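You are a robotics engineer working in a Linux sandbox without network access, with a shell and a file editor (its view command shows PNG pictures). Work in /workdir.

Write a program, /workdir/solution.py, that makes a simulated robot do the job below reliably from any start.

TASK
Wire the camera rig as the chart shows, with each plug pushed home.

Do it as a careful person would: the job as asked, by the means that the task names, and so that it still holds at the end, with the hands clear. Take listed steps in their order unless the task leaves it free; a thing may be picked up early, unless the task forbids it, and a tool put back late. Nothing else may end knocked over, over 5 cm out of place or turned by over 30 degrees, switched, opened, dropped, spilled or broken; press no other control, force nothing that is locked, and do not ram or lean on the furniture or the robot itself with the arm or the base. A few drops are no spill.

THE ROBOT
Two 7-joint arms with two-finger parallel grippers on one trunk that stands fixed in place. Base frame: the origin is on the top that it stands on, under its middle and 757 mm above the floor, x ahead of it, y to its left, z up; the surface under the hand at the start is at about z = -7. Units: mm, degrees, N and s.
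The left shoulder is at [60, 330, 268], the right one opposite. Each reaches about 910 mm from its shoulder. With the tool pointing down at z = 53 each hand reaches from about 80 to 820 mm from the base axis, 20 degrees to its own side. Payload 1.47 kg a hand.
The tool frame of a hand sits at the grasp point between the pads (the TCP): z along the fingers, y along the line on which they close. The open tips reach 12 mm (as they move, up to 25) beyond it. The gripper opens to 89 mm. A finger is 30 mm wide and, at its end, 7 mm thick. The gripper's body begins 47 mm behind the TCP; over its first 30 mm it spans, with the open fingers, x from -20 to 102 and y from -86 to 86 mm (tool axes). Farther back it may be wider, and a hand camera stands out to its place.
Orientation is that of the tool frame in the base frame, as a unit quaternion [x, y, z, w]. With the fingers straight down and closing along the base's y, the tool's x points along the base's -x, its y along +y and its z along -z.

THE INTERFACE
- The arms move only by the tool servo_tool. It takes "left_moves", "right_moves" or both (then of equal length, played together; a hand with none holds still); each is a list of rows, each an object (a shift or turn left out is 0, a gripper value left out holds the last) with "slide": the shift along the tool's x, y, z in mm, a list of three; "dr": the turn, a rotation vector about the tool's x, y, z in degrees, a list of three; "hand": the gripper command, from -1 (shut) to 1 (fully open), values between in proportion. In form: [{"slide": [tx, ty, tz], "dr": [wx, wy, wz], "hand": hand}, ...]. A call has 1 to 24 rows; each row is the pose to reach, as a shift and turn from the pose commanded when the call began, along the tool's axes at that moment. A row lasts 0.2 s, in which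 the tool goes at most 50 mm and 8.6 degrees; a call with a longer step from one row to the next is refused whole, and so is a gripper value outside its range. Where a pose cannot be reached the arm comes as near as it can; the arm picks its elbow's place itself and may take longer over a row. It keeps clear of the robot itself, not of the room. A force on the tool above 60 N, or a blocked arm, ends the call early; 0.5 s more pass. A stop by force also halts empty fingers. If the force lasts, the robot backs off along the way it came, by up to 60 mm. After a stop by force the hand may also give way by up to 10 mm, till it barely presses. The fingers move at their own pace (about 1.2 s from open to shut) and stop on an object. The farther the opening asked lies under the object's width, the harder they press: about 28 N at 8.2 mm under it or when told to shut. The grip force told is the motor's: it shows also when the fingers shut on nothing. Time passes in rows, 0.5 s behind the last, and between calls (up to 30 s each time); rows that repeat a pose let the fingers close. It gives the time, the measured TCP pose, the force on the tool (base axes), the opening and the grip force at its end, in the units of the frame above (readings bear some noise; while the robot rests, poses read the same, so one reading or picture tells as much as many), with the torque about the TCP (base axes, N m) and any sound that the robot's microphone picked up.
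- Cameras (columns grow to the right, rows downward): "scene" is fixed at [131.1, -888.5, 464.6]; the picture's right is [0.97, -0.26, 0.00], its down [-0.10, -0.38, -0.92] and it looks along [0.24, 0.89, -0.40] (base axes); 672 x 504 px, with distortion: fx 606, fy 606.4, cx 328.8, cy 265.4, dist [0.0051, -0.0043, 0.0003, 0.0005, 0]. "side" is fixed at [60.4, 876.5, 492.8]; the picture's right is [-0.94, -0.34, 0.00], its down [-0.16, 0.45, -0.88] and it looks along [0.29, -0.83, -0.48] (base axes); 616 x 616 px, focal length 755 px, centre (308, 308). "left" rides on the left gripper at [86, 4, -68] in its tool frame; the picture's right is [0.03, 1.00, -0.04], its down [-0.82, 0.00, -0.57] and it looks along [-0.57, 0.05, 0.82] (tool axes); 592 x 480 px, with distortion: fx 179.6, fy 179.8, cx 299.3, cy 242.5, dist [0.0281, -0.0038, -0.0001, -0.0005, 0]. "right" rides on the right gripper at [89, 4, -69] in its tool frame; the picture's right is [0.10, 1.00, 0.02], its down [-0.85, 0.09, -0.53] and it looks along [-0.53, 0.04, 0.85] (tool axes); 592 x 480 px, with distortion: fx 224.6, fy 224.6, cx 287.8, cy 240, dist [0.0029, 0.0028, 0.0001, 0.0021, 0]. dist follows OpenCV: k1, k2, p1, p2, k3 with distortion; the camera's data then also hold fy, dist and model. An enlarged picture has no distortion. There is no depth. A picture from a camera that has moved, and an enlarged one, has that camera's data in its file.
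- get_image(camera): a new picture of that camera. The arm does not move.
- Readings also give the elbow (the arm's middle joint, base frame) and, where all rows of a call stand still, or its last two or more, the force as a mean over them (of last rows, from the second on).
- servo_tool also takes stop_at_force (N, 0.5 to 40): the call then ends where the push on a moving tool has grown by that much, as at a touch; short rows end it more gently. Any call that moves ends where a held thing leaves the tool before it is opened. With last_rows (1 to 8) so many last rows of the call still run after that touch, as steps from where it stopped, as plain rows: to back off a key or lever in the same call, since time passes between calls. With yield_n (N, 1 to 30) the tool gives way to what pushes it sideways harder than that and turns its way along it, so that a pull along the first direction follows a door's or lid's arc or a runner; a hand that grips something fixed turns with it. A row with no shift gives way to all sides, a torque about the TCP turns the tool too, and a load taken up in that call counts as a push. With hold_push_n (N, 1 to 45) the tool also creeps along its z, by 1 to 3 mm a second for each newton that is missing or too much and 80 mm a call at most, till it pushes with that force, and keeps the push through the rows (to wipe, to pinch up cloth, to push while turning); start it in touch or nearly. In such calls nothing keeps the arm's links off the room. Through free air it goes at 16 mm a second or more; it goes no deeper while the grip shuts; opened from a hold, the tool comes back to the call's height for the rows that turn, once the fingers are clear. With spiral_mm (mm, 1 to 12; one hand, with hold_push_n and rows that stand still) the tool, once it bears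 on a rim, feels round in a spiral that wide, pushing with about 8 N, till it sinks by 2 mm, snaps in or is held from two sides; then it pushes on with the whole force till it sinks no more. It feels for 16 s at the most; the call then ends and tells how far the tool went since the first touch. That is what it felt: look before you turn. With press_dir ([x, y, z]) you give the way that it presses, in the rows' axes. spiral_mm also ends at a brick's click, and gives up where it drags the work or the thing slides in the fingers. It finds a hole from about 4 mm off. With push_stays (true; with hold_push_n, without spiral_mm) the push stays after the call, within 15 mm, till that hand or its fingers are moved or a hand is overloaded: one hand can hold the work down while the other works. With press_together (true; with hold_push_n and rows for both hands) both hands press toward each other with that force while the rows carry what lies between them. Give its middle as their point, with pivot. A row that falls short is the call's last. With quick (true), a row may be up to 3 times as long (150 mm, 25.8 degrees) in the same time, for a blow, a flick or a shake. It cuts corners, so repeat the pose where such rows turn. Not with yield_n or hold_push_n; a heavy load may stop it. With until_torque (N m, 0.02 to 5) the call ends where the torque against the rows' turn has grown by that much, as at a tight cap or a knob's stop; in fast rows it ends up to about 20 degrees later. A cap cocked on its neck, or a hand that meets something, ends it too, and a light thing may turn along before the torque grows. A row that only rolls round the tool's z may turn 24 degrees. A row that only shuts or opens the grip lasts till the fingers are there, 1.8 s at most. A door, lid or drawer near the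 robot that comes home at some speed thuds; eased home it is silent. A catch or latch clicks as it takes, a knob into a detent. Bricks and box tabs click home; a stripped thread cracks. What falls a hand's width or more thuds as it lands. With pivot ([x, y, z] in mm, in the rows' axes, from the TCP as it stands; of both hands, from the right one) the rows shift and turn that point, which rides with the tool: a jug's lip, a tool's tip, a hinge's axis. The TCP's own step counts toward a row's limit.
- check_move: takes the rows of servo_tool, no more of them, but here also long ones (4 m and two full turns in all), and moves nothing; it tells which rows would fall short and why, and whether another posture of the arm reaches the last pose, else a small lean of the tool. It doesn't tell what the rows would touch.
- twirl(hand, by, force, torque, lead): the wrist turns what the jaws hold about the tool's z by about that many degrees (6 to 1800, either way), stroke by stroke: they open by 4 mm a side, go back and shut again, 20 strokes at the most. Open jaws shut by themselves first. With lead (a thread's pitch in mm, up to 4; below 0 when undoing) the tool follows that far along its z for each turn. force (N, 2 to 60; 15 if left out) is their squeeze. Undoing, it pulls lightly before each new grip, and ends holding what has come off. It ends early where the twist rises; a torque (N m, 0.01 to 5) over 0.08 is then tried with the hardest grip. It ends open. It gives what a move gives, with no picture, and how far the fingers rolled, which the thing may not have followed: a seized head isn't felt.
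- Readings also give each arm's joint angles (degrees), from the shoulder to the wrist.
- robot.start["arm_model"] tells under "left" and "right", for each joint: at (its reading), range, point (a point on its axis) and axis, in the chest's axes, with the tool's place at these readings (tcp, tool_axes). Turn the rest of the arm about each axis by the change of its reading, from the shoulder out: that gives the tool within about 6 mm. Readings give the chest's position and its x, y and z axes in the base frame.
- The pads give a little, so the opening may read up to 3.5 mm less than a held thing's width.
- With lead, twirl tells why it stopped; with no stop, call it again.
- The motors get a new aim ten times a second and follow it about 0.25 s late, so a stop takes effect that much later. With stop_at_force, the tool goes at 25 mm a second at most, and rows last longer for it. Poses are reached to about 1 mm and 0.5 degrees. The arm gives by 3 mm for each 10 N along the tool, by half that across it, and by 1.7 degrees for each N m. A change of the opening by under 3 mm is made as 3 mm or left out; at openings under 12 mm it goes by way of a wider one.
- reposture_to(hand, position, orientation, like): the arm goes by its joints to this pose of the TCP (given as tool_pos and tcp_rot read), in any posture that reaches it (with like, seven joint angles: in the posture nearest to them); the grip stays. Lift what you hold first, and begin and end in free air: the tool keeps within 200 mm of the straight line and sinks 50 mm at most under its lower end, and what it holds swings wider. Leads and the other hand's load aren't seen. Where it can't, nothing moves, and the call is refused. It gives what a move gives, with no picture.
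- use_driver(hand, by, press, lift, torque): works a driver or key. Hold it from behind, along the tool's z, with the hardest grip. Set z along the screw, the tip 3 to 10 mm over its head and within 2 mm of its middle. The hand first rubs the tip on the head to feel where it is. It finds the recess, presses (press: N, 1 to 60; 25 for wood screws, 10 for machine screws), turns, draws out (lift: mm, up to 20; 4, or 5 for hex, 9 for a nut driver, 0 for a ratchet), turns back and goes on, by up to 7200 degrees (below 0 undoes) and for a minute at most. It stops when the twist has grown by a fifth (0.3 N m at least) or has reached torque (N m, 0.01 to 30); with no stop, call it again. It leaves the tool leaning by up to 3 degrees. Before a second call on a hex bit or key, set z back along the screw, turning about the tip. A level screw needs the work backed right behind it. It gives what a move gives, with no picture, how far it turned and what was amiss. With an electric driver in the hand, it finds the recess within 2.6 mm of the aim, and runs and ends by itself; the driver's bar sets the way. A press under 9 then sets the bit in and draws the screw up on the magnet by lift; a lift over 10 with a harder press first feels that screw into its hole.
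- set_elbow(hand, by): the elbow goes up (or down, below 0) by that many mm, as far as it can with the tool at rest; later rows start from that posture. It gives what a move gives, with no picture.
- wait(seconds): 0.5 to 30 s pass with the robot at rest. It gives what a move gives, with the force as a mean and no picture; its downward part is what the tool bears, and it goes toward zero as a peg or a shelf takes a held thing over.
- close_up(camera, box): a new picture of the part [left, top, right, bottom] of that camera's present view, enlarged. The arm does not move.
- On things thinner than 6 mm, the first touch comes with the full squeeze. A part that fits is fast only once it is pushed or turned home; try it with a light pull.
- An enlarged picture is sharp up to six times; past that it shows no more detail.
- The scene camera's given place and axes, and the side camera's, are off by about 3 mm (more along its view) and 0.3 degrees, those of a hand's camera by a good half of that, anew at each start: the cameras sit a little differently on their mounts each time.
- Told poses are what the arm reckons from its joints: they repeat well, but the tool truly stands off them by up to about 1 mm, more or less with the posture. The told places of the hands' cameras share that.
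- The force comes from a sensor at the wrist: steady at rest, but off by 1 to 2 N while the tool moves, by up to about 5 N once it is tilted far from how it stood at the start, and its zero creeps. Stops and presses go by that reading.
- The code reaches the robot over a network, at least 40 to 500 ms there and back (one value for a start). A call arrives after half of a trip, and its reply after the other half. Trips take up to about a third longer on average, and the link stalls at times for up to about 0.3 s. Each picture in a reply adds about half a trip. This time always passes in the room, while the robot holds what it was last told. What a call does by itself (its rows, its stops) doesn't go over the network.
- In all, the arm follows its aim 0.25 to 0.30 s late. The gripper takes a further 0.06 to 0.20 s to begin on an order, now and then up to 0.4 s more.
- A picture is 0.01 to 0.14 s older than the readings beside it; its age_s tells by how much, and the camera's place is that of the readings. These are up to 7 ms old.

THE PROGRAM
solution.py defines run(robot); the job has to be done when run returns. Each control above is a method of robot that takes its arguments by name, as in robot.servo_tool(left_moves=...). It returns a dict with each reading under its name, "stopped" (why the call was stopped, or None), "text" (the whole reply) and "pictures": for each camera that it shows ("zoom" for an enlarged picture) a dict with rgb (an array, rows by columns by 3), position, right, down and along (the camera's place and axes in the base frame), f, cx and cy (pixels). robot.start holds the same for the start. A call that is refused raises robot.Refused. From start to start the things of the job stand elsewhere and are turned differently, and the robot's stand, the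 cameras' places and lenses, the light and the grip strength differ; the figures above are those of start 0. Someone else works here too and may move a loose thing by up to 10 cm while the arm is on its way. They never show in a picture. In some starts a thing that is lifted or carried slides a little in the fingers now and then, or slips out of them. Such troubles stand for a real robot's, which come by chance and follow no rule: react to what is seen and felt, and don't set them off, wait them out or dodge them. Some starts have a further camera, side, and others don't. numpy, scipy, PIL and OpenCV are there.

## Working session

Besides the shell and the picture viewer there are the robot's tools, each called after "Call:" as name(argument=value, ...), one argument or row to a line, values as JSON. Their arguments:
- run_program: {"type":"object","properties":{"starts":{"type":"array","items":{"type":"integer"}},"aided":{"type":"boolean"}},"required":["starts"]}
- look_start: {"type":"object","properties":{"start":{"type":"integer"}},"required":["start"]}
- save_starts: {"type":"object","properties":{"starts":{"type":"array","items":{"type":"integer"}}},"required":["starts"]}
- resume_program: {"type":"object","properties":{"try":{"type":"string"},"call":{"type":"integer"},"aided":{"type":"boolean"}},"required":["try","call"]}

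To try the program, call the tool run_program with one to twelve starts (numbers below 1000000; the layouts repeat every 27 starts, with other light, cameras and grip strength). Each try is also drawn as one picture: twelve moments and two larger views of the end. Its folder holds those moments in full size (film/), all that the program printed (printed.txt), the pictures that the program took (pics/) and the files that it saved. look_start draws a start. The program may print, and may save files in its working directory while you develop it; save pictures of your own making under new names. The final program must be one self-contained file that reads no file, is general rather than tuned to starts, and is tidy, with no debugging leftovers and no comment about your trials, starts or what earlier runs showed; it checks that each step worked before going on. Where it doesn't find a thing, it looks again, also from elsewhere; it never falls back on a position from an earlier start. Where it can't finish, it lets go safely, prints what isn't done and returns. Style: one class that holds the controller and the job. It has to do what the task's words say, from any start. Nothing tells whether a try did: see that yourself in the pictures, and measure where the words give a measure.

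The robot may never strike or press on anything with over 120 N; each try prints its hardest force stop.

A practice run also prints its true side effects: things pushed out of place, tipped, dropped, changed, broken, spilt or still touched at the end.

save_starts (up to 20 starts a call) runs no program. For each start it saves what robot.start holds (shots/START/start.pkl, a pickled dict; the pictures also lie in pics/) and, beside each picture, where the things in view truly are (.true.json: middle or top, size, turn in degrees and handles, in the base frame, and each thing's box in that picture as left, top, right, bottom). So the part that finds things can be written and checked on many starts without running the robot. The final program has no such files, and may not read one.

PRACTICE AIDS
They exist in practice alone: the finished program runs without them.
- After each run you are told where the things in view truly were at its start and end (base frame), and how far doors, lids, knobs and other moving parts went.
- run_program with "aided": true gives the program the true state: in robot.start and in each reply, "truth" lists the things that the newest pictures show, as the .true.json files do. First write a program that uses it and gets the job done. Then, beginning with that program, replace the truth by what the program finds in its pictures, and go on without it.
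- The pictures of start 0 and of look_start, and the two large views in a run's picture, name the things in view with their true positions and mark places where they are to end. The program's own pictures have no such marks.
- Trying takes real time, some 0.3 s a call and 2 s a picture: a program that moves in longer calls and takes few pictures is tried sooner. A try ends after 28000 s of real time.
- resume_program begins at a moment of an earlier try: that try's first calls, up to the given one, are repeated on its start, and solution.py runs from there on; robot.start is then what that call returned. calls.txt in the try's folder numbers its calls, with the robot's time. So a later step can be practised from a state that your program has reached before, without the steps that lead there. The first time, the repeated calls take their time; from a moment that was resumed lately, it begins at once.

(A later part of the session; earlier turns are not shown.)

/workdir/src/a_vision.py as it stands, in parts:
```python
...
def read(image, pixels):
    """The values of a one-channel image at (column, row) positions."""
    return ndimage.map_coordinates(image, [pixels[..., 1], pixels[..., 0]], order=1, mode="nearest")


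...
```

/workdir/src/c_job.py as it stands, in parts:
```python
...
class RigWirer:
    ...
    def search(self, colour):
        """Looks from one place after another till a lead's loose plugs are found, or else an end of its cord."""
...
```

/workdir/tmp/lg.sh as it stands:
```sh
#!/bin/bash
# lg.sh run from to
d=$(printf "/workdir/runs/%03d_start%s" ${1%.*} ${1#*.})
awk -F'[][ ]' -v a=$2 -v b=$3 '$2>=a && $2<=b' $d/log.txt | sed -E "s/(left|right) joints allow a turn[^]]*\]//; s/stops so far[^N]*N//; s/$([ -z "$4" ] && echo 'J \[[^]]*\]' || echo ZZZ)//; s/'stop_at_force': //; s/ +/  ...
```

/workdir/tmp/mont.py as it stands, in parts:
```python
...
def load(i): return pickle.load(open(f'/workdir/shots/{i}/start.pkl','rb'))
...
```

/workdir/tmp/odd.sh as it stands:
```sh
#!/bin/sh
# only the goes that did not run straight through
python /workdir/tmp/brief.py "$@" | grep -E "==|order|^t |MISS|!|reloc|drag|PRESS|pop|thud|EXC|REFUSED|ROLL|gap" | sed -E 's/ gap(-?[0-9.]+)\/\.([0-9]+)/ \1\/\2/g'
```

Call:
run_program(
  starts=[16,19,20,21,22,23,24,25,26],
  aided=true,
)

```text
start 16: the program ran to its end; ended at 1572 s after 827 calls; force stops 0; side effects: none; picture: runs/016_start16/film.png
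truly, at the start (base frame, mm): red lead middle [261.0, 224.0, 1.0]; red plug middle [391.0, 267.0, 4.0], turned -90.0 degrees; red plug middle [391.0, 180.0, 4.0], turned -90.0 degrees; blue lead middle [220.0, 477.0, 1.0]; blue plug middle [332.0, 535.0, 4.0], turned -77.0 degrees; blue plug middle [346.0, 460.0, 4.0], turned -82.0 degrees; black lead middle [299.0, 158.0, 2.0]; black plug middle [425.0, 209.0, 4.0], turned -97.0 degrees; black plug middle [384.0, 153.0, 4.0], turned -42.0 degrees; green lead middle [290.0, -166.0, 1.0]; green plug middle [443.0, -148.0, 4.0], turned -72.0 degrees; green plug middle [353.0, -78.0, 4.0], turned -65.0 degrees; white lead middle [312.0, 27.0, 1.0]; white plug middle [414.0, -49.0, 4.0], turned -98.0 degrees; white plug middle [443.0, 54.0, 4.0], turned -113.0 degrees; yellow lead middle [333.0, -311.0, 1.0]
truly, at the end (base frame, mm): red lead middle [357.0, 317.0, 22.0]; red plug middle [426.0, 496.0, 30.0], turned -84.0 degrees; red plug middle [456.0, 210.0, 30.0], turned -84.0 degrees; blue lead middle [340.0, 282.0, 9.0]; blue plug middle [426.0, 401.0, 30.0], turned -84.0 degrees; blue plug middle [342.0, 286.0, 9.0], turned -51.0 degrees; black lead middle [336.0, 198.0, 10.0]; black plug middle [437.0, 306.0, 30.0], turned -83.0 degrees; black plug middle [456.0, 128.0, 30.0], turned -84.0 degrees; green lead middle [355.0, -11.0, 12.0]; green plug middle [480.0, -91.0, 30.0], turned -85.0 degrees; green plug middle [461.0, 87.0, 30.0], turned -84.0 degrees; white lead middle [370.0, -83.0, 13.0]; white plug middle [488.0, -186.0, 30.0], turned -84.0 degrees; white plug middle [464.0, 47.0, 30.0], turned -84.0 degrees; yellow lead middle [388.0, -145.0, 16.0]
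Not done: no plug is home in USB 1.

start 19: the program ran to its end; ended at 949 s after 455 calls; force stops 0; side effects: none; picture: runs/016_start19/film.png
truly, at the start (base frame, mm): red lead middle [389.0, 369.0, -2.0]; red plug middle [526.0, 369.0, 1.0], turned -109.0 degrees; red plug middle [500.0, 285.0, 1.0], turned -109.0 degrees; blue lead middle [328.0, 448.0, -2.0]; blue plug middle [443.0, 508.0, 1.0], turned -84.0 degrees; blue plug middle [454.0, 416.0, 1.0], turned -80.0 degrees; black lead middle [334.0, 156.0, -3.0]; black plug middle [462.0, 147.0, 1.0], turned -113.0 degrees; black plug middle [427.0, 66.0, 1.0], turned -113.0 degrees; green lead middle [275.0, 16.0, -2.0]; green plug middle [327.0, -103.0, 1.0], turned -138.0 degrees; green plug middle [392.0, -44.0, 1.0], turned -135.0 degrees; white lead middle [291.0, 103.0, -1.0]; white plug middle [393.0, 31.0, 1.0], turned -102.0 degrees; white plug middle [422.0, 110.0, 1.0], turned -104.0 degrees; yellow lead middle [184.0, -195.0, -3.0]
truly, at the end (base frame, mm): red lead middle [472.0, 367.0, 9.0]; red plug middle [611.0, 488.0, 27.0], turned -104.0 degrees; red plug middle [537.0, 213.0, 27.0], turned -105.0 degrees; blue lead middle [452.0, 327.0, 11.0]; blue plug middle [577.0, 399.0, 27.0], turned -105.0 degrees; blue plug middle [517.0, 176.0, 28.0], turned -107.0 degrees; black lead middle [422.0, 213.0, 10.0]; black plug middle [552.0, 306.0, 27.0], turned -102.0 degrees; black plug middle [506.0, 133.0, 27.0], turned -102.0 degrees; green lead middle [422.0, -47.0, 23.0]; green plug middle [450.0, -80.0, 27.0], turned -103.0 degrees; green plug middle [497.0, 93.0, 27.0], turned -104.0 degrees; white lead middle [351.0, -29.0, 9.0]; white plug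 middle [424.0, -169.0, 27.0], turned -109.0 degrees; white plug middle [484.0, 53.0, 27.0], turned -104.0 degrees; yellow lead middle [343.0, -100.0, 12.0]
All twelve plugs are home.

start 20: the program ran to its end; ended at 762 s after 409 calls; force stops 0; side effects: none; picture: runs/016_start20/film.png
truly, at the start (base frame, mm): red lead middle [278.0, 268.0, -2.0]; red plug middle [412.0, 299.0, 2.0], turned -96.0 degrees; red plug middle [403.0, 212.0, 2.0], turned -96.0 degrees; blue lead middle [244.0, 318.0, -1.0]; blue plug middle [335.0, 352.0, 2.0], turned -143.0 degrees; blue plug middle [374.0, 245.0, 2.0], turned -97.0 degrees; black lead middle [210.0, 21.0, -1.0]; black plug middle [339.0, 104.0, 2.0], turned -73.0 degrees; black plug middle [307.0, -4.0, 3.0], turned -56.0 degrees; green lead middle [295.0, -117.0, -2.0]; green plug middle [422.0, -159.0, 2.0], turned -100.0 degrees; green plug middle [410.0, -109.0, 2.0], turned -103.0 degrees; white lead middle [279.0, 11.0, -2.0]; white plug middle [385.0, -6.0, 2.0], turned -69.0 degrees; white plug middle [406.0, 76.0, 2.0], turned -80.0 degrees; yellow lead middle [269.0, -406.0, -2.0]
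truly, at the end (base frame, mm): red lead middle [367.0, 299.0, 12.0]; red plug middle [470.0, 446.0, 28.0], turned -89.0 degrees; red plug middle [476.0, 160.0, 28.0], turned -89.0 degrees; blue lead middle [357.0, 227.0, 9.0]; blue plug middle [461.0, 350.0, 28.0], turned -88.0 degrees; blue plug middle [467.0, 118.0, 28.0], turned -90.0 degrees; black lead middle [351.0, 166.0, 12.0]; black plug middle [464.0, 255.0, 28.0], turned -88.0 degrees; black plug middle [468.0, 76.0, 28.0], turned -89.0 degrees; green lead middle [361.0, -75.0, 10.0]; green plug middle [475.0, -144.0, 28.0], turned -89.0 degrees; green plug middle [471.0, 35.0, 28.0], turned -88.0 degrees; white lead middle [366.0, -114.0, 12.0]; white plug middle [475.0, -239.0, 28.0], turned -90.0 degrees; white plug middle [470.0, -7.0, 28.0], turned -89.0 degrees; yellow lead middle [377.0, -192.0, 14.0]
All twelve plugs are home.

start 21: the program ran to its end; ended at 706 s after 354 calls; force stops 0; side effects: none; picture: runs/016_start21/film.png
truly, at the start (base frame, mm): red lead middle [340.0, 314.0, -4.0]; red plug middle [488.0, 377.0, 0.0], turned -83.0 degrees; red plug middle [441.0, 229.0, 0.0], turned -111.0 degrees; blue lead middle [298.0, 507.0, -4.0]; blue plug middle [415.0, 457.0, 0.0], turned -136.0 degrees; blue plug middle [378.0, 429.0, 0.0], turned -105.0 degrees; black lead middle [293.0, 148.0, -4.0]; black plug middle [419.0, 182.0, 0.0], turned -94.0 degrees; black plug middle [399.0, 144.0, 0.0], turned -59.0 degrees; green lead middle [251.0, -37.0, -2.0]; green plug middle [305.0, -124.0, 0.0], turned -97.0 degrees; green plug middle [393.0, -79.0, 0.0], turned -135.0 degrees; white lead middle [311.0, 21.0, -4.0]; white plug middle [385.0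, 6.0, 0.0], turned -41.0 degrees; white plug middle [445.0, 80.0, 0.0], turned -61.0 degrees; yellow lead middle [194.0, -217.0, -4.0]
truly, at the end (base frame, mm): red lead middle [438.0, 352.0, 7.0]; red plug middle [564.0, 482.0, 25.0], turned -99.0 degrees; red plug middle [517.0, 197.0, 25.0], turned -100.0 degrees; blue lead middle [413.0, 292.0, 10.0]; blue plug middle [539.0, 389.0, 26.0], turned -98.0 degrees; blue plug middle [500.0, 160.0, 25.0], turned -102.0 degrees; black lead middle [396.0, 227.0, 8.0]; black plug middle [523.0, 296.0, 25.0], turned -98.0 degrees; black plug middle [494.0, 119.0, 26.0], turned -99.0 degrees; green lead middle [361.0, 5.0, 8.0]; green plug middle [461.0, -99.0, 25.0], turned -99.0 degrees; green plug middle [490.0, 78.0, 25.0], turned -98.0 degrees; white lead middle [360.0, -54.0, 7.0]; white plug middle [444.0, -192.0, 25.0], turned -100.0 degrees; white plug middle [481.0, 38.0, 25.0], turned -98.0 degrees; yellow lead middle [359.0, -125.0, 10.0]
All twelve plugs are home.

start 22: the program ran to its end; ended at 914 s after 428 calls; force stops 0; side effects: none; picture: runs/016_start22/film.png
truly, at the start (base frame, mm): red lead middle [256.0, 335.0, 2.0]; red plug middle [398.0, 267.0, 6.0], turned -152.0 degrees; red plug middle [287.0, 217.0, 6.0], turned -137.0 degrees; blue lead middle [227.0, 439.0, 2.0]; blue plug middle [348.0, 480.0, 5.0], turned -88.0 degrees; blue plug middle [348.0, 386.0, 5.0], turned -97.0 degrees; black lead middle [263.0, 87.0, 2.0]; black plug middle [381.0, 183.0, 6.0], turned -69.0 degrees; black plug middle [369.0, 66.0, 6.0], turned -56.0 degrees; green lead middle [348.0, -76.0, 2.0]; green plug middle [378.0, -172.0, 5.0], turned -143.0 degrees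; green plug middle [450.0, -169.0, 5.0], turned -105.0 degrees; white lead middle [285.0, 7.0, 4.0]; white plug middle [413.0, -10.0, 6.0], turned -59.0 degrees; white plug middle [378.0, 115.0, 5.0], turned -63.0 degrees; yellow lead middle [318.0, -379.0, 2.0]
truly, at the end (base frame, mm): red lead middle [353.0, 279.0, 34.0]; red plug middle [401.0, 434.0, 32.0], turned -80.0 degrees; red plug middle [449.0, 155.0, 32.0], turned -80.0 degrees; blue lead middle [320.0, 206.0, 13.0]; blue plug middle [407.0, 339.0, 32.0], turned -80.0 degrees; blue plug middle [446.0, 112.0, 32.0], turned -82.0 degrees; black lead middle [325.0, 137.0, 13.0]; black plug middle [423.0, 245.0, 32.0], turned -79.0 degrees; black plug middle [454.0, 69.0, 32.0], turned -80.0 degrees; green lead middle [375.0, -66.0, 12.0]; green plug middle [493.0, -149.0, 33.0], turned -80.0 degrees; green plug middle [463.0, 27.0, 32.0], turned -80.0 degrees; white lead middle [383.0, -128.0, 13.0]; white plug middle [507.0, -242.0, 32.0], turned -82.0 degrees; white plug middle [468.0, -15.0, 32.0], turned -82.0 degrees; yellow lead middle [407.0, -217.0, 16.0]
All twelve plugs are home.

start 23: the program ran to its end; ended at 709 s after 389 calls; force stops 0; side effects: none; picture: runs/016_start23/film.png
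truly, at the start (base frame, mm): red lead middle [256.0, 178.0, -5.0]; red plug middle [352.0, 250.0, -2.0], turned -68.0 degrees; red plug middle [403.0, 199.0, -2.0], turned -81.0 degrees; blue lead middle [232.0, 400.0, -5.0]; blue plug middle [339.0, 486.0, -2.0], turned -62.0 degrees; blue plug middle [360.0, 349.0, -2.0], turned -99.0 degrees; black lead middle [238.0, 59.0, -4.0]; black plug middle [338.0, 140.0, -2.0], turned -70.0 degrees; black plug middle [368.0, 57.0, -1.0], turned -72.0 degrees; green lead middle [236.0, -153.0, -5.0]; green plug middle [351.0, -191.0, -2.0], turned -55.0 degrees; green plug middle [354.0, -124.0, -2.0], turned -110.0 degrees; white lead middle [288.0, -13.0, -3.0]; white plug middle [407.0, -88.0, -2.0], turned -113.0 degrees; white plug middle [390.0, -27.0, -2.0], turned -125.0 degrees; yellow lead middle [265.0, -328.0, -5.0]
truly, at the end (base frame, mm): red lead middle [359.0, 272.0, 9.0]; red plug middle [452.0, 424.0, 25.0], turned -90.0 degrees; red plug middle [452.0, 141.0, 25.0], turned -90.0 degrees; blue lead middle [334.0, 211.0, 7.0]; blue plug middle [442.0, 328.0, 25.0], turned -90.0 degrees; blue plug middle [442.0, 98.0, 25.0], turned -90.0 degrees; black lead middle [326.0, 142.0, 6.0]; black plug middle [442.0, 233.0, 25.0], turned -89.0 degrees; black plug middle [441.0, 55.0, 25.0], turned -90.0 degrees; green lead middle [332.0, -89.0, 6.0]; green plug middle [444.0, -166.0, 25.0], turned -89.0 degrees; green plug middle [444.0, 12.0, 25.0], turned -90.0 degrees; white lead middle [336.0, -133.0, 7.0]; white plug middle [442.0, -261.0, 25.0], turned -91.0 degrees; white plug middle [442.0, -31.0, 25.0], turned -90.0 degrees; yellow lead middle [344.0, -213.0, 10.0]
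All twelve plugs are home.

start 24: the program ran to its end; ended at 1300 s after 557 calls; force stops 0; side effects: none; picture: runs/016_start24/film.png
truly, at the start (base frame, mm): red lead middle [273.0, 199.0, -6.0]; red plug middle [411.0, 203.0, -2.0], turned -107.0 degrees; red plug middle [385.0, 119.0, -2.0], turned -107.0 degrees; blue lead middle [319.0, 491.0, -6.0]; blue plug middle [443.0, 432.0, -2.0], turned -114.0 degrees; blue plug middle [345.0, 368.0, -2.0], turned -155.0 degrees; black lead middle [245.0, 114.0, -5.0]; black plug middle [319.0, 177.0, -2.0], turned -110.0 degrees; black plug middle [399.0, 60.0, -2.0], turned -95.0 degrees; green lead middle [143.0, -46.0, -6.0]; green plug middle [223.0, -127.0, -2.0], turned -96.0 degrees; green plug middle [291.0, -39.0, -2.0], turned -110.0 degrees; white lead middle [256.0, -43.0, -3.0]; white plug middle [368.0, -95.0, -2.0], turned -98.0 degrees; white plug middle [380.0, -8.0, -2.0], turned -98.0 degrees; yellow lead middle [89.0, -206.0, -6.0]
truly, at the end (base frame, mm): red lead middle [401.0, 308.0, 6.0]; red plug middle [539.0, 412.0, 25.0], turned -105.0 degrees; red plug middle [466.0, 138.0, 25.0], turned -105.0 degrees; blue lead middle [372.0, 241.0, 8.0]; blue plug middle [506.0, 323.0, 24.0], turned -104.0 degrees; blue plug middle [447.0, 99.0, 25.0], turned -105.0 degrees; black lead middle [348.0, 175.0, 6.0]; black plug middle [482.0, 231.0, 24.0], turned -104.0 degrees; black plug middle [436.0, 58.0, 24.0], turned -105.0 degrees; green lead middle [311.0, -50.0, 9.0]; green plug middle [381.0, -156.0, 24.0], turned -105.0 degrees; green plug middle [426.0, 16.0, 24.0], turned -103.0 degrees; white lead middle [283.0, -121.0, 11.0]; white plug middle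 [355.0, -247.0, 24.0], turned -105.0 degrees; white plug middle [414.0, -24.0, 24.0], turned -105.0 degrees; yellow lead middle [273.0, -176.0, 8.0]
All twelve plugs are home.

start 25: the program ran to its end; ended at 1027 s after 556 calls; force stops 0; side effects: none; picture: runs/016_start25/film.png
truly, at the start (base frame, mm): red lead middle [291.0, 203.0, 3.0]; red plug middle [377.0, 281.0, 6.0], turned -82.0 degrees; red plug middle [446.0, 217.0, 6.0], turned -67.0 degrees; blue lead middle [255.0, 435.0, 3.0]; blue plug middle [383.0, 385.0, 6.0], turned -122.0 degrees; blue plug middle [322.0, 347.0, 6.0], turned -140.0 degrees; black lead middle [277.0, 72.0, 3.0]; black plug middle [399.0, 112.0, 6.0], turned -94.0 degrees; black plug middle [399.0, 23.0, 6.0], turned -93.0 degrees; green lead middle [255.0, -139.0, 3.0]; green plug middle [370.0, -216.0, 6.0], turned -101.0 degrees; green plug middle [368.0, -144.0, 6.0], turned -127.0 degrees; white lead middle [265.0, 11.0, 3.0]; white plug middle [392.0, -14.0, 6.0], turned -82.0 degrees; white plug middle [379.0, 73.0, 6.0], turned -83.0 degrees; yellow lead middle [223.0, -261.0, 3.0]
truly, at the end (base frame, mm): red lead middle [372.0, 246.0, 22.0]; red plug middle [492.0, 379.0, 33.0], turned -95.0 degrees; red plug middle [465.0, 97.0, 33.0], turned -96.0 degrees; blue lead middle [353.0, 180.0, 17.0]; blue plug middle [473.0, 285.0, 33.0], turned -94.0 degrees; blue plug middle [451.0, 56.0, 34.0], turned -96.0 degrees; black lead middle [341.0, 113.0, 14.0]; black plug middle [464.0, 191.0, 33.0], turned -95.0 degrees; black plug middle [447.0, 13.0, 33.0], turned -96.0 degrees; green lead middle [386.0, -128.0, 38.0]; green plug middle [427.0, -207.0, 33.0], turned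 -97.0 degrees; green plug middle [444.0, -31.0, 33.0], turned -93.0 degrees; white lead middle [318.0, -178.0, 17.0]; white plug middle [417.0, -302.0, 33.0], turned -96.0 degrees; white plug middle [436.0, -72.0, 35.0], turned -94.0 degrees; yellow lead middle [324.0, -248.0, 16.0]
All twelve plugs are home.

start 26: the program ran to its end; ended at 956 s after 434 calls; force stops 0; side effects: none; picture: runs/016_start26/film.png
truly, at the start (base frame, mm): red lead middle [250.0, 195.0, -6.0]; red plug middle [383.0, 239.0, -2.0], turned -90.0 degrees; red plug middle [382.0, 150.0, -2.0], turned -90.0 degrees; blue lead middle [185.0, 432.0, -6.0]; blue plug middle [268.0, 418.0, -2.0], turned -161.0 degrees; blue plug middle [259.0, 287.0, -2.0], turned -151.0 degrees; black lead middle [222.0, 155.0, -5.0]; black plug middle [340.0, 180.0, -2.0], turned -113.0 degrees; black plug middle [344.0, 111.0, -2.0], turned -78.0 degrees; green lead middle [270.0, -129.0, -6.0]; green plug middle [365.0, -146.0, -2.0], turned -60.0 degrees; green plug middle [411.0, -64.0, -2.0], turned -78.0 degrees; white lead middle [293.0, 44.0, -6.0]; white plug middle [391.0, -29.0, -2.0], turned -102.0 degrees; white plug middle [435.0, 90.0, -2.0], turned -82.0 degrees; yellow lead middle [243.0, -280.0, -6.0]
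truly, at the end (base frame, mm): red lead middle [364.0, 328.0, 9.0]; red plug middle [459.0, 486.0, 25.0], turned -86.0 degrees; red plug middle [479.0, 206.0, 25.0], turned -86.0 degrees; blue lead middle [360.0, 290.0, 8.0]; blue plug middle [456.0, 391.0, 25.0], turned -87.0 degrees; blue plug middle [471.0, 162.0, 24.0], turned -86.0 degrees; black lead middle [356.0, 192.0, 5.0]; black plug middle [463.0, 296.0, 24.0], turned -86.0 degrees; black plug middle [475.0, 118.0, 25.0], turned -86.0 degrees; green lead middle [368.0, -23.0, 5.0]; green plug middle [491.0, -103.0, 25.0], turned -87.0 degrees; green plug middle [479.0, 74.0, 25.0], turned -86.0 degrees; white lead middle [379.0, -90.0, 7.0]; white plug middle [496.0, -198.0, 25.0], turned -87.0 degrees; white plug middle [480.0, 30.0, 25.0], turned -85.0 degrees; yellow lead middle [394.0, -163.0, 9.0]
All twelve plugs are home.
```

```bash
cd /workdir && tmp/odd.sh runs/016* | sed -E 's/( -?[0-9.]+\/[0-9]+){10,}//'
```

```text
== runs/016_start16
< choose_order [black, green, white, red, blue, yellow]
170 whi(453,50,25) 1.31>USB 2 L2@0 L-cord-reloc
307 blu(351,455,59) 0.58>USB 1 c.72 MISS
319 blu(351,453,59) 0.59>USB 1 c.71 L158@0 L-out !carry !insert !carry !carry
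345 blu(375,309,31) 1.18>USB 1 c.68(z6,p-17,r-18)T(z7,p-16) L147@0 !grip MISS
360 blu(374,310,32) 1.16>USB 1 L20@-0 !grip MISS
374 blu(372,308,33) 1.17>USB 1 L30@0 !grip MISS
386 blu(370,306,34) 1.22>USB 1 L137@0 !grip MISS
398 blu(368,306,34) 1.31>USB 1 L-cord-drag
442 yel(428,-266,-36) 1.30>LOAD CEL c.84 R H(0,0,1).90 P(4,0,0) snap
491 blu(350,288,33) 1.29>USB 1 c.73(z5,p-14,r-12)T(z5,p-13) L213@0 !grip MISS
505 blu(349,288,32) 1.23>USB 1 c.78(z4,p-13,r-14)T(z6,p-12) L238@0 !slip !grip MISS
519 blu(348,287,31) 1.19>USB 1 L215@-0 !grip MISS
531 blu(347,286,30) 1.17>USB 1 L262@-0 !grip MISS
543 blu(348,286,31) 1.14>USB 1 L167@0 !grip MISS
555 blu(349,285,30) 1.18>USB 1 L90@0 !grip MISS
567 blu(348,286,30) 1.16>USB 1 L223@-0 !grip MISS
603 blu(346,286,31) 1.14>USB 1 c.73(z4,p-12,r-15)T(z5,p-11) L304@0 !grip MISS
617 blu(346,287,32) 1.16>USB 1 c.70(z5,p-11,r-19)T(z5,p-10) L296@0 !grip MISS
631 blu(345,288,34) 1.18>USB 1 L281@0 !grip MISS
643 blu(346,288,34) 1.14>USB 1 L243@-0 !grip MISS
655 blu(346,288,34) 1.14>USB 1 L56@-0 !grip MISS
667 blu(346,288,33) 1.14>USB 1 L122@0 !grip MISS
679 blu(346,289,33) 1.14>USB 1 L272@-0 !grip MISS
715 blu(345,290,35) 1.13>USB 1 c.75(z4,p-10,r-18)T(z5,p-9) L341@0 !grip MISS
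729 blu(346,289,33) 1.15>USB 1 c.70(z5,p-10,r-19)T(z5,p-9) L310@0 !grip MISS
743 blu(345,289,34) 1.14>USB 1 L281@0 !grip MISS
755 blu(346,289,35) 1.13>USB 1 L64@0 !grip MISS
767 blu(346,288,35) 1.15>USB 1 L239@-0 !grip MISS
779 blu(345,288,36) 1.14>USB 1 L124@-0 !grip MISS
791 blu(345,288,35) 1.13>USB 1 c.64(z4,p-11,r-16)T(z5,p-10) L352@0 !grip MISS
t 1572 ])} real 1866 cpu 43
== runs/016_start19
< choose_order [red, black, green, blue, white, yellow]
110 bla(463,146,-24) 1.24>POWER c.75(z-0,p-1,r36)T(z-0,p0) L H(-1,1,-3).91T(-1,0,-1) P(3,0,-2) !push H(-9,0,12).72T(-12,2,6) !insert
307 whi(463,93,-16) 1.28>CAMERA B L6@0 L-cord-out-drag
404 yel(286,-222,-68) 1.33>LOAD CEL c.83 R H(-1,1,-1).93 P(4,-2,-1) snap
t 949 ])} real 1396 cpu 19
== runs/016_start20
< choose_order [white, blue, red, black, green, yellow]
227 bla(361,-67,-68) 1.19>DC IN c.77(z2,p-5,r14)T(z2,p-4) L110@0 R H(-3,1,1).96T(-1,-2,4) P(3,-2,-1) !push H(-2,2,20).79T(-4,1,20) !insert
360 yel(408,-361,-62) 1.29>LOAD CEL c.90 L2@0 R H(-1,1,-1).96 P(5,1,1) snap
t 762 ])} real 1124 cpu 17
== runs/016_start21
< choose_order [green, white, red, black, blue, yellow]
110 whi(459,80,50) 1.22>USB 2 L-cord-out-reloc
308 yel(288,-281,-69) 1.32>LOAD CEL c.84 R H(-1,1,2).86 P(7,-1,2) snap
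t 706  ])} real 911 cpu 16
== runs/016_start22
< choose_order [white, green, black, red, blue, yellow]
242 blu(349,385,-10) 1.05>USB 1 L-cord-out-reloc
300 blu(337,423,70) 1.09>CAMERA A c.77 MISS
380 yel(437,-326,-38) 1.31>LOAD CEL c.81 R H(0,0,-0).90 P(7,0,1) snap
t 914 ])} real 1271 cpu 19
== runs/016_start23
< choose_order [green, red, black, white, blue, yellow]
320 yel(425,-304,-20) 1.32>FORCE R-cord-reloc
335 yel(381,-102,29) 1.32>FORCE c.86 L6@0 R H(-1,1,-4).89 P(5,-1,1) snap
t 709 ])} real 1021 cpu 16
== runs/016_start24
< choose_order [red, black, green, blue, white, yellow]
 !reach
218 blu(381,335,-49) 1.07>USB 1 Lb-cord-out-reloc !reach !reach !reach !carry
240 blu(339,386,-46) 1.19>USB 1 c.85 Lb !reach !reach !reach !carry !insert !reach !reach !reach !carry
266 blu(336,382,-49) 1.17>USB 1 Lb-cord-reloc !reach
284 blu(428,418,20) 1.03>CAMERA A L-cord-out-reloc
347 whi(389,-96,5) 1.34>CAMERA B L6@0 R-cord-out-drag
360 whi(284,32,47) 1.33>USB 2 c.64 L213@-35 L-out H(13,3,-9).48T(15,1,0) !insert
407 whi(371,-17,25) 1.24>USB 2 R-cord-reloc
445 yel(196,-252,-38) 1.33>FORCE L7@0 L-cord-drag !reach
488 yel(168,-260,-87) 1.32>LOAD CEL !reach L-cord-reloc
507 yel(279,-296,-55) 1.31>LOAD CEL c.83 R H(-0,1,-1).93 P(5,-2,1) snap
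t 1300 ])} real 1635 cpu 24
== runs/016_start25
< choose_order [black, green, yellow, white, red, blue]
159 whi(394,-12,11) 1.10>CAMERA B c.76 L159@0 R-out !carry !insert
179 whi(368,39,49) 1.11>USB 2 L-cord-out-reloc
196 whi(363,-39,6) 1.31>USB 2 c.87 L8@0 R H(-1,1,-4).74T(-0,-0,0) P(3,-2,0) !push H(-6,1,4).82T(-10,4,4) !insert
230 whi(377,-245,-46) 1.35>CAMERA B L1@0 R-cord-out-drag
243 whi(316,-14,7) 1.31>USB 2 c.84 R H(-1,1,-4).74T(-0,-0,0) P(2,-1,-1) !push H(-7,1,4).82T(-10,4,4) !insert
391 blu(350,307,-43) 1.06>USB 1 Lb-cord-out-reloc
410 blu(418,239,-7) 1.27>USB 1 !reach c.85 Lb-reloc
433 blu(393,378,43) 1.10>CAMERA A c.80 L192@-40 L-out !reach !reach !reach !carry !insert !reach !reach !reach !carry
457 blu(372,359,42) 1.28>CAMERA A c.86 L24@0 L !reach !reach !reach !carry !insert !reach !reach !reach !carry
479 blu(372,360,41) 1.28>CAMERA A L-cord-reloc !reach !reach
493 blu(409,278,-2) 1.24>CAMERA A !reach c.83 L H(-1,1,-8).73T(-1,1,-4) snap
513 blu(394,79,-48) 1.33>USB 1 c.87 L H(-1,1,-6).74T(0,-1,0) P(4,0,0) snap
t 1027 ])} real 1561 cpu 26
== runs/016_start26
< choose_order [green, white, red, black, blue, yellow]
111 whi(447,93,52) 1.10>USB 2 L1@0 !grip MISS
125 whi(448,93,53) 1.08>USB 2 L-cord-out-drag
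314 blu(334,326,-22) 1.08>USB 1 Lb-cord-out-reloc
384 yel(357,-332,-65) 1.30>LOAD CEL c.88 R H(-0,1,-2).00 P(6,0,2) snap
t 956 ])} real 1233 cpu 18
```

```bash
cd /workdir && python tmp/show.py a 4 480 400 016.16:307p,323c,345p,349c,362c,491p,495c,557c; tmp/lg.sh 16.16 326 359 | cut -c1-130
```

```text
[326 652] . l 1 [277.3 485.9 147.4] F [0.5 -0.4 -0.5] w 27.5 0.1 
[327 655] . l 7 [340.7 445.0 45.1] F [0.4 -0.7 -0.4] w 27.5 0.0 
[328 657] . l 9 {4.0} [339.4 445.9 23.6] F [0.4 -0.4 -0.4] w 27.5 0.1 
[329 659] . l 1 [339.5 446.0 23.6] F [0.5 -0.5 -0.4] w 18.0 28.3 
[329 659] < grip True
[329 659] < fetch {hand=left grip=[340.1 445.6 23.7 41.5 0. 0. ] part=body direct=True roll=0.00 back_out=27.00 behind=0 drag=Fals
[330 661] . l 3 {6.0} [325.7 423.2 27.8] F [0.4 -0.4 -0.7] w 17.7 27.8 
[331 673] . l 19 {10.0} [372.7 204.0 77.4] F [0.3 5.5 -1.4] w 17.7 27.7 stopped in row 16 FORCE
[332 675] . l 6 {10.0} [374.9 198.2 77.2] F [0.1 8.4 -1.8] w 17.7 28.1 stopped in row 3 FORCE
[333 676] . l 5 {10.0} [376.3 195.8 77.1] F [0.3 5.8 -1.7] w 17.7 27.6 stopped in row 2 FORCE
[333 676] < carry False
[333 676] < insert False
[333 676] < free_place {cost=112.38 pose=[361.7 364.5 23.7 -11.8 0. 0. ]}
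[333 676] > lay_down [left [361.7 364.5 23.7 -11.8 0. 0. ] [325.7 423.2 27.8 41.4 -0.1 0. ]]
[334 681] . l 13 {10.0} [368.7 276.2 77.1] F [1.7 -2.5 -1.1] w 17.7 27.7 stopped in row 6 FORCE
[335 683] . l 9 {10.0} [368.1 289.2 77.8] F [2.1 -3.2 -1.2] w 17.7 27.4 stopped in row 3 FORCE
[336 685] . l 8 {10.0} [367.5 299.9 77.9] F [2.5 -4.5 -1.4] w 17.7 28.0 stopped in row 3 FORCE
[336 685] < carry False
[337 687] . l 10 {10.0} [364.9 305.5 77.7] F [3.2 -5.2 -1.5] w 17.7 28.0 stopped in row 2 FORCE
[338 688] . l 10 {10.0} [363.9 310.2 77.5] F [3.8 -6.3 -2.1] w 17.7 27.4 stopped in row 2 FORCE
[339 690] . l 9 {10.0} [363.0 312.6 78.2] F [3.1 -5.0 -1.3] w 17.7 28.0 stopped in row 2 FORCE
[339 690] < carry False
[340 694] . l 15 {10.0} [363.3 312.3 28.3] F [4.2 -7.6 4.3] w 17.7 28.4 
[341 696] . l 1 [364.7 311.5 31.0] F [0.3 0.4 -0.1] w 37.7 0.0 
[342 702] . l 12 {np.float64(6.0)} [362.9 312.9 142.6] F [0.4 -0.5 -0.5] w 37.7 0.1 
[343 705] . l 9 [350.3 149.9 377.7] F [0.2 -0.6 -0.9] w 37.7 0.1 
[345 705] < search [{colour=blue pose=[374.8 309.2 4. 31.4 0. 0. ] score=1.18}]
[345 705] > plug_in [{colour=blue pose=[374.8 309.2 4. 31.4 0. 0. ] score=1.18} {name=USB 1 colour=blue place=[468. 169.7 31.1] fi
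[346 708] . l 8 [366.5 304.8 146.9] F [0.4 -0.3 -0.6] w 37.7 0.1 
[348 710] . l 3 [324.0 372.5 148.2] F [0.3 -0.3 -0.6] w 37.7 0.0 
[349 710] fit close_look [ -3.9 -1.1 6.2 -2. -17.3 -18. ] 0.68 true [ -5. -0.9 7. 3.5 -16. ]
[349 710] < close_look {colour=blue pose=[375.7 304.7 10.2 28.5 -17.3 -18. ]}
[349 710] landing 147 [0. 0. 0.] 9.0
[351 712] . l 1 [324.3 372.4 148.1] F [0.2 -0.4 -0.6] w 29.6 0.1 
[352 715] . l 7 [364.5 298.9 50.6] F [0.4 -0.3 -0.8] w 29.6 0.0 
[353 717] . l 9 {4.0} [363.7 298.2 30.7] F [0.5 -0.5 -0.6] w 29.6 0.0 
[354 718] . l 3 {10.0} [372.5 303.1 30.4] F [0.5 -0.4 -0.6] w 29.6 0.0 
[355 720] . l 1 [373.4 303.1 30.7] F [2.7 -0.7 -0.5] w 20.7 27.9 
[356 721] . l 1 [373.2 303.1 30.6] F [0.5 -0.4 -0.6] w 29.2 0.1 
[357 727] . l 12 {np.float64(6.0)} [378.7 305.6 147.9] F [0.5 -0.4 -0.6] w 29.2 0.1 
[357 727] < grip False
[357 727] < fetch None
[358 729] . l 8 [350.3 148.3 377.2] F [0.3 -0.5 -0.7] w 29.2 0.2 
```

View /workdir/tmp/a.png

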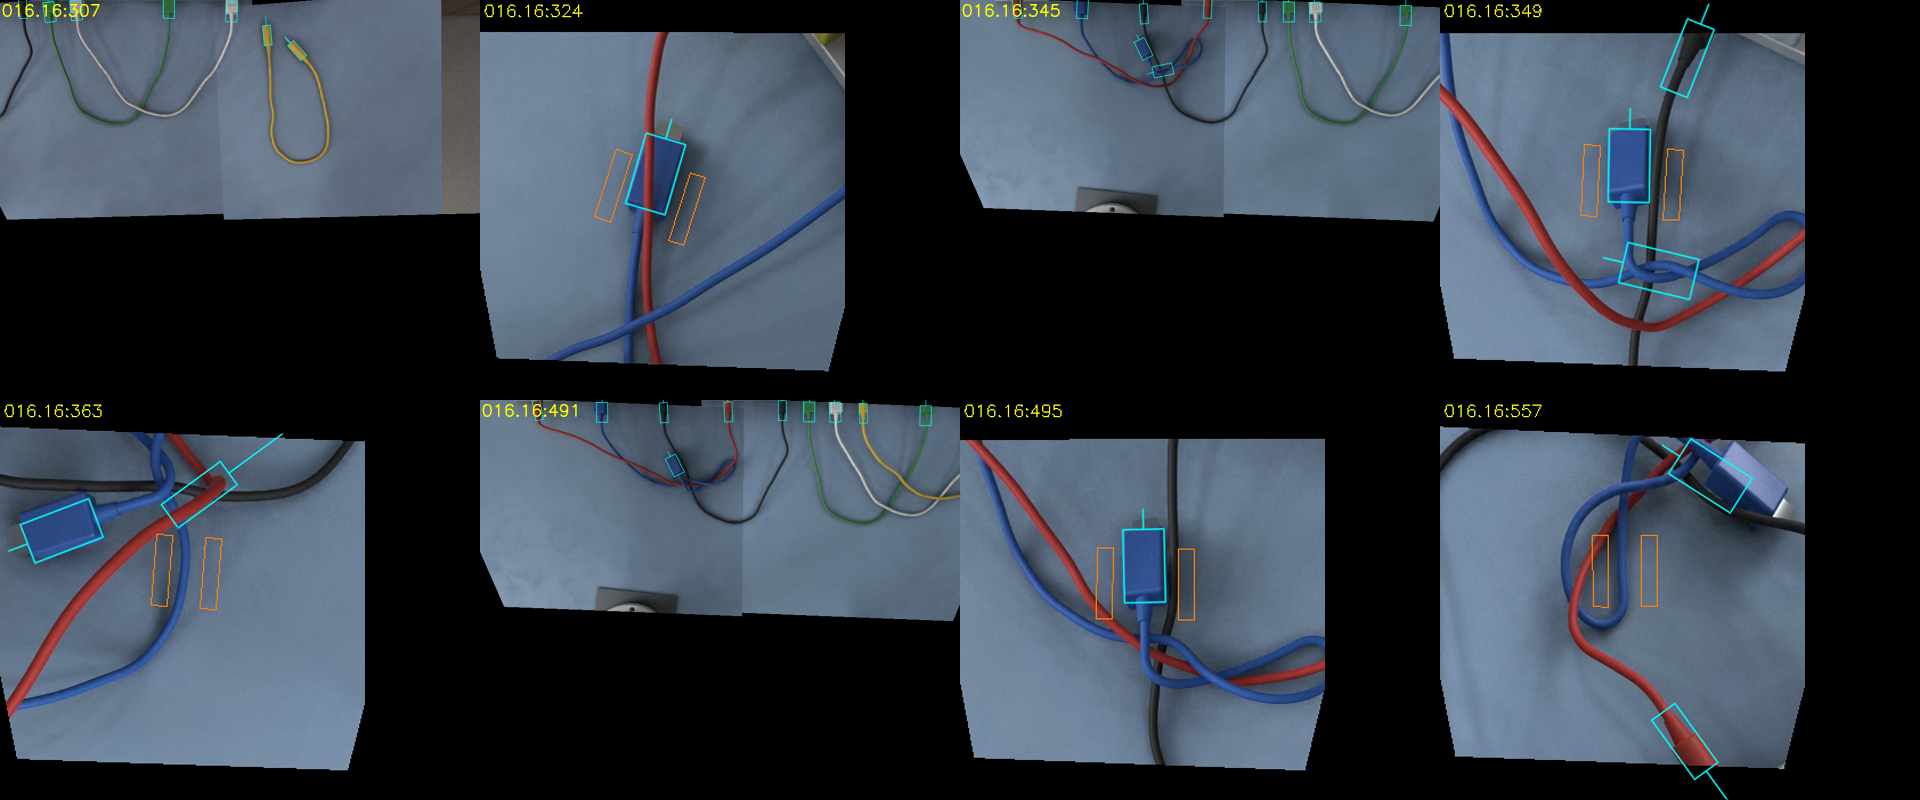

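```bash
cd /workdir && grep -h "out of reach" runs/016_start24/log.txt | head -3 | cut -c1-400; tmp/lg.sh 16.24 219 231 j | grep " \. " | sed -E 's/F \[[^]]*\] w [0-9.]+ [0-9.]+//' | cut -c1-150; grep -E "< fetch" runs/016_start24/log.txt | sed -n 7,9p | cut -c1-110; echo; tmp/lg.sh 16.25 408 448 j | grep " \. " | sed -E 's/F \[[^]]*\] w [0-9.]+ [0-9.]+//' | cut -c1-130; python - <<'EOF'
import pickle
s=pickle.load(open('/workdir/shots/0/start.pkl','rb'))
m=s['arm_model']['left']
print([j['range'] for j in (m['joints'] if 'joints' in m else m)] if True else m)
EOF
```

```text
[29 57]    . r 3  [293.1, -277.2, 87.0] F [0.3, -0.3, -0.3] w 89.0 0.1 J [67, -88, -66, 181, -86, 85, -96] right hand out of reach, approached as far as the arm can: row 3 (row 3: joint 4 at its end (1 is at the shoul
[229 495]    . l 20 {'stop_at_force': 10.0} [325.6, 227.9, 72.7] F [-0.4, -0.5, 0.0] w 3.5 27.9 J [-154, 19, 174, 165, -2, 34, 176] left hand out of reach, approached as far as the arm can: row 14 (row 14: joint 3, 7 at its end (1 is at the s
[230 496]    . l 8 {'stop_at_force': 10.0} [326.4, 223.7, 71.0] F [-0.6, 0.0, 0.1] w 3.5 27.9 J [-153, 18, 174, 165, -2, 33, 176] left hand out of reach, approached as far as the arm can: row 2 (row 2: joint 3, 7 at its end (1 is at the sho
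[219 465] . l 22 [351.8 249.8 265.7]  J [-136 43 156 145 -16 71 -14]
[220 470] . l 22 [349.2 350.9 160.6]  J [-147 38 144 156 -25 59 124]
[221 472] . l 4 [349.7 369.5 140.8]  J [-150 36 142 158 -26 55 148]
[224 474] . l 1 [349.6 369.2 141.2]  J [-150 36 142 158 -26 55 148]
[225 476] . l 5 [351.3 370.3 38.2]  J [-141 13 128 164 -24 26 140]
[226 479] . l 9 {4.0} [352.0 370.4 17.2]  J [-134 6 123 164 -15 19 133]
[227 480] . l 1 [352.0 370.5 17.2]  J [-134 6 123 164 -15 19 133]
[228 484] . l 7 {6.0} [308.8 419.6 20.2]  J [-151 15 121 169 -35 23 134]
[229 495] . l 20 {10.0} [325.6 227.9 72.7]  J [-154 19 174 165 -2 34 176] left hand out of reach approached as far as the arm can: row 14 (row 14: joi
[230 496] . l 8 {10.0} [326.4 223.7 71.0]  J [-153 18 174 165 -2 33 176] left hand out of reach approached as far as the arm can: row 2 (row 2: joint 
[231 497] . l 8 {10.0} [327.1 220.7 71.1]  J [-153 18 174 165 -1 33 176] left hand out of reach approached as far as the arm can: row 2 (row 2: joint 
[227 480] < fetch {hand=left grip=[351.4 370.7 16.4 310.2 0. 0. ] part=cord direct=False roll=0.00 back_out=65
[251 552] < fetch {hand=left grip=[334.6 389.9 17.4 311.8 0. 0. ] part=body direct=True roll=0.00 back_out=0 b
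[275 624] < fetch {hand=left grip=[306.1 417.3 16.4 317.1 0. 0. ] part=cord direct=False roll=0.00 back_out=0 

[408 760] . l 8 [358.1 149.2 379.9]  J [159 23 -142 107 15 100 -170]
[411 762] . l 7 [407.7 233.0 160.1]  J [175 16 -160 144 6 52 -176] left hand out of reach approached as far as the arm can: row 7 
[412 765] . l 11 [278.4 589.4 281.3]  J [119 28 -171 134 4 74 -174]
[413 770] . r 22 [407.4 203.9 157.8]  J [50 37 11 77 -7 67 -110]
[414 776] . r 22 [282.4 -590.8 274.3]  J [5 -38 -43 133 -25 78 -146]
[415 781] . l 22 [347.5 406.1 211.9]  J [98 62 -128 146 44 85 -23]
[416 786] . l 20 [408.8 239.9 151.6]  J [98 94 -114 138 74 109 132]
[418 787] . l 3 [418.7 319.2 151.4]  J [87 90 -113 139 73 105 119]
[421 788] . l 1 [418.6 319.0 151.3]  J [87 90 -113 139 73 105 120]
[422 790] . l 7 [409.7 239.2 48.2]  J [104 98 -96 144 89 100 133]
[423 793] . l 9 {4.0} [409.5 238.6 26.3]  J [105 88 -90 144 88 88 133]
[424 794] . l 1 [409.6 238.7 26.3]  J [105 88 -90 144 88 88 133]
[425 806] . l 14 {10.0} [388.6 81.0 37.6]  J [118 60 -83 135 72 64 134]
[426 807] . l 4 {10.0} [388.4 80.8 27.8]  J [117 60 -81 135 73 64 133]
[427 808] . l 1 [388.4 80.8 27.8]  J [117 60 -81 135 73 64 133]
[428 814] . l 14 {np.float64(6.0)} [389.0 81.3 151.1]  J [125 56 -101 131 57 75 139]
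[429 819] . l 22 [375.2 112.4 255.7]  J [155 35 -130 132 27 70 4]
[430 824] . l 22 [361.1 143.7 361.4]  J [152 28 -138 112 22 96 -148]
[431 825] . l 4 [357.0 149.6 379.4]  J [158 24 -141 108 16 100 -171]
[434 829] . l 9 [385.5 370.6 149.9]  J [138 26 -145 151 18 52 -159]
[436 830] . l 3 [330.5 429.2 150.5]  J [136 34 -156 158 16 54 -170]
[439 832] . l 1 [331.0 428.9 150.5]  J [136 33 -156 158 16 54 -170]
[440 834] . l 7 [356.6 344.0 47.5]  J [137 14 -135 163 21 29 -157]
[441 836] . l 9 {4.0} [356.0 344.5 27.1]  J [133 8 -132 164 16 22 -153]
[442 838] . l 8 {10.0} [385.1 370.6 26.6]  J [124 1 -131 158 0 22 -146]
[443 840] . l 1 [385.4 370.7 26.8]  J [124 0 -131 158 1 23 -147]
[444 841] . l 3 {6.0} [365.7 352.6 30.8]  J [133 6 -134 162 12 23 -152]
[445 846] . l 12 {10.0} [397.8 297.6 79.1]  J [176 9 -169 155 2 34 -175] left hand out of reach approached as far as the arm can: 
[446 848] . l 4 {10.0} [398.7 295.4 80.1]  J [175 9 -169 154 1 34 -176] left hand out of reach approached as far as the arm can: r
[447 848] . l 4 {10.0} [399.8 293.1 79.7]  J [176 9 -168 154 1 34 -176] left hand out of reach approached as far as the arm can: r
[448 850] . l 5 {10.0} [401.9 292.3 79.8]  J [175 8 -168 154 0 35 -175] left hand out of reach approached as far as the arm can: rTraceback (most recent call last):
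  File "<stdin>", line 4, in <module>
TypeError: string indices must be integers, not 'str'
```

```bash
cd /workdir && python - <<'EOF'
import pickle,re,glob,numpy as np
s=pickle.load(open('/workdir/shots/0/start.pkl','rb'))
m=s['arm_model']['left']; print({k:(v if k=='range' else '') for k,v in m.items()})
for run in sorted(glob.glob('runs/009*')+glob.glob('runs/01[026]_*')):
    out=[]
    for h in 'lr':
        J=np.array([[int(a) for a in m[1].split(',')] for m in (re.search(r'   \. '+h+r' .*J \[(.*?)\]',l) for l in open(run+'/log.txt')) if m])
        out.append(f"{h} J1 {J[:,0].min()}..{J[:,0].max()} J3 {J[:,2].min()}..{J[:,2].max()} J5 {abs(J[:,4]).max()}")
    print(run[5:].replace('_start','.'),*out, open(run+'/log.txt').read().count('out of reach'))
EOF
tmp/lg.sh 16.24 40 218 j | grep " \. l" | sed -E 's/F \[[^]]*\] w [0-9.]+ [0-9.]+//; s/\{.*\}//; s/\] [a-z].*/]/' | awk 'NR%4==0' | cut -c1-90
```

```text
{'at': '', 'range': [[-175.0, 175.0], [-116.0, 118.0], [-175.0, 175.0], [-3.0, 181.0], [-175.0, 175.0], [-95.0, 178.0], [-175.0, 175.0]], 'point': '', 'axis': '', 'slides': '', 'tcp': '', 'tool_axes': ''}
009.2 l J1 -164..84 J3 -95..175 J5 94 r J1 -43..151 J3 -120..59 J5 84 6
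009.4 l J1 -170..73 J3 -52..150 J5 73 r J1 -8..170 J3 -120..62 J5 90 1
009.5 l J1 -3..152 J3 -122..27 J5 75 r J1 17..167 J3 -123..-8 J5 59 0
009.6 l J1 -10..45 J3 -45..24 J5 43 r J1 -121..152 J3 -121..151 J5 92 0
009.7 l J1 -6..160 J3 -124..23 J5 56 r J1 -146..165 J3 -123..127 J5 91 0
009.8 l J1 -89..175 J3 -117..125 J5 65 r J1 -4..89 J3 -101..-9 J5 69 0
010.10 l J1 -107..148 J3 -117..94 J5 72 r J1 -19..64 J3 -51..49 J5 55 1
010.11 l J1 -38..64 J3 -59..32 J5 40 r J1 -7..32 J3 -37..42 J5 33 0
010.12 l J1 -60..152 J3 -121..90 J5 83 r J1 -8..48 J3 -46..20 J5 40 1
010.13 l J1 -4..89 J3 -73..21 J5 90 r J1 17..160 J3 -120..4 J5 62 1
010.14 l J1 -57..168 J3 -124..68 J5 88 r J1 -98..173 J3 -120..103 J5 62 0
010.9 l J1 -31..59 J3 -59..25 J5 40 r J1 -5..34 J3 -37..45 J5 27 0
012.11 l J1 -158..77 J3 -99..140 J5 72 r J1 -31..38 J3 -42..38 J5 41 0
012.15 l J1 -2..150 J3 -112..8 J5 74 r J1 -29..154 J3 -124..32 J5 76 0
012.16 l J1 -77..155 J3 -119..99 J5 92 r J1 -24..167 J3 -124..27 J5 63 0
012.17 l J1 9..120 J3 -115..-10 J5 52 r J1 -22..154 J3 -112..22 J5 56 0
012.18 l J1 -25..54 J3 -45..25 J5 48 r J1 -23..160 J3 -124..26 J5 60 0
012.9 l J1 -132..154 J3 -119..112 J5 76 r J1 -4..164 J3 -121..22 J5 63 0
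016.16 l J1 -10..155 J3 -113..24 J5 92 r J1 -22..167 J3 -124..26 J5 68 0
016.19 l J1 -157..152 J3 -122..152 J5 61 r J1 -32..37 J3 -43..41 J5 44 0
016.20 l J1 -26..114 J3 -113..47 J5 50 r J1 -31..160 J3 -115..39 J5 50 0
016.21 l J1 -56..149 J3 -121..38 J5 82 r J1 -10..40 J3 -44..19 J5 41 0
016.22 l J1 -11..148 J3 -115..21 J5 84 r J1 -150..70 J3 -52..152 J5 66 0
016.23 l J1 13..154 J3 -123..-13 J5 70 r J1 -5..107 J3 -103..6 J5 51 0
016.24 l J1 -169..94 J3 -96..175 J5 93 r J1 -17..110 J3 -66..47 J5 86 13
016.25 l J1 -21..176 J3 -171..37 J5 89 r J1 -3..72 J3 -75..22 J5 40 16
016.26 l J1 -29..153 J3 -111..35 J5 71 r J1 -38..170 J3 -122..60 J5 63 0
[45 88] . l 3 [415.2 284.9 141.0]  J [-24 -16 31 147 11 48 162]
[51 98] . l 1 [392.5 207.6 17.1]  J [-89 -16 115 151 35 26 157]
[56 119] . l 1 [500.1 421.8 44.1]  J [-55 20 42 132 -24 35 171]
[60 124] . l 1 [510.3 419.2 43.9]  J [-53 21 42 130 -24 36 171]
[64 128] . l 1 [514.9 418.2 44.0]  J [-49 21 38 129 -23 36 170]
[68 132] . l 1 [520.8 416.4 43.5]  J [-48 22 37 128 -23 36 171]
[72 146] . l 22 [450.7 303.0 239.2]  J [-35 -22 36 134 13 62 6]
[110 222] . l 12 [353.1 150.9 371.6]  J [15 -18 12 110 5 97 -169]
[119 233] . l 7 [404.4 206.8 43.3]  J [20 9 -2 139 6 45 -167]
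[123 240] . l 1  [416.4 208.4 25.2]  J [19 13 -2 137 6 43 -168]
[128 270] . l 3  [468.2 234.4 43.8]  J [-64 42 76 135 -55 49 -144]
[132 274] . l 1 [472.4 232.8 43.7]  J [-62 41 75 134 -56 49 -142]
[136 284] . l 8 [352.9 148.1 370.7]  J [-79 34 130 109 -20 101 -140]
[145 294] . l 7 [391.6 64.0 39.3]  J [-24 26 61 136 -39 37 -140]
[149 304] . l 7  [364.9 76.1 43.2]  J [-29 19 66 143 -31 33 -133]
[154 322] . l 1 [422.4 61.2 44.0]  J [-20 28 56 130 -36 40 -132]
[158 326] . l 1 [428.0 59.7 43.4]  J [-19 28 56 129 -37 40 -132]
[162 331] . l 1 [427.8 59.7 43.1]  J [-19 28 55 130 -37 40 -132]
```

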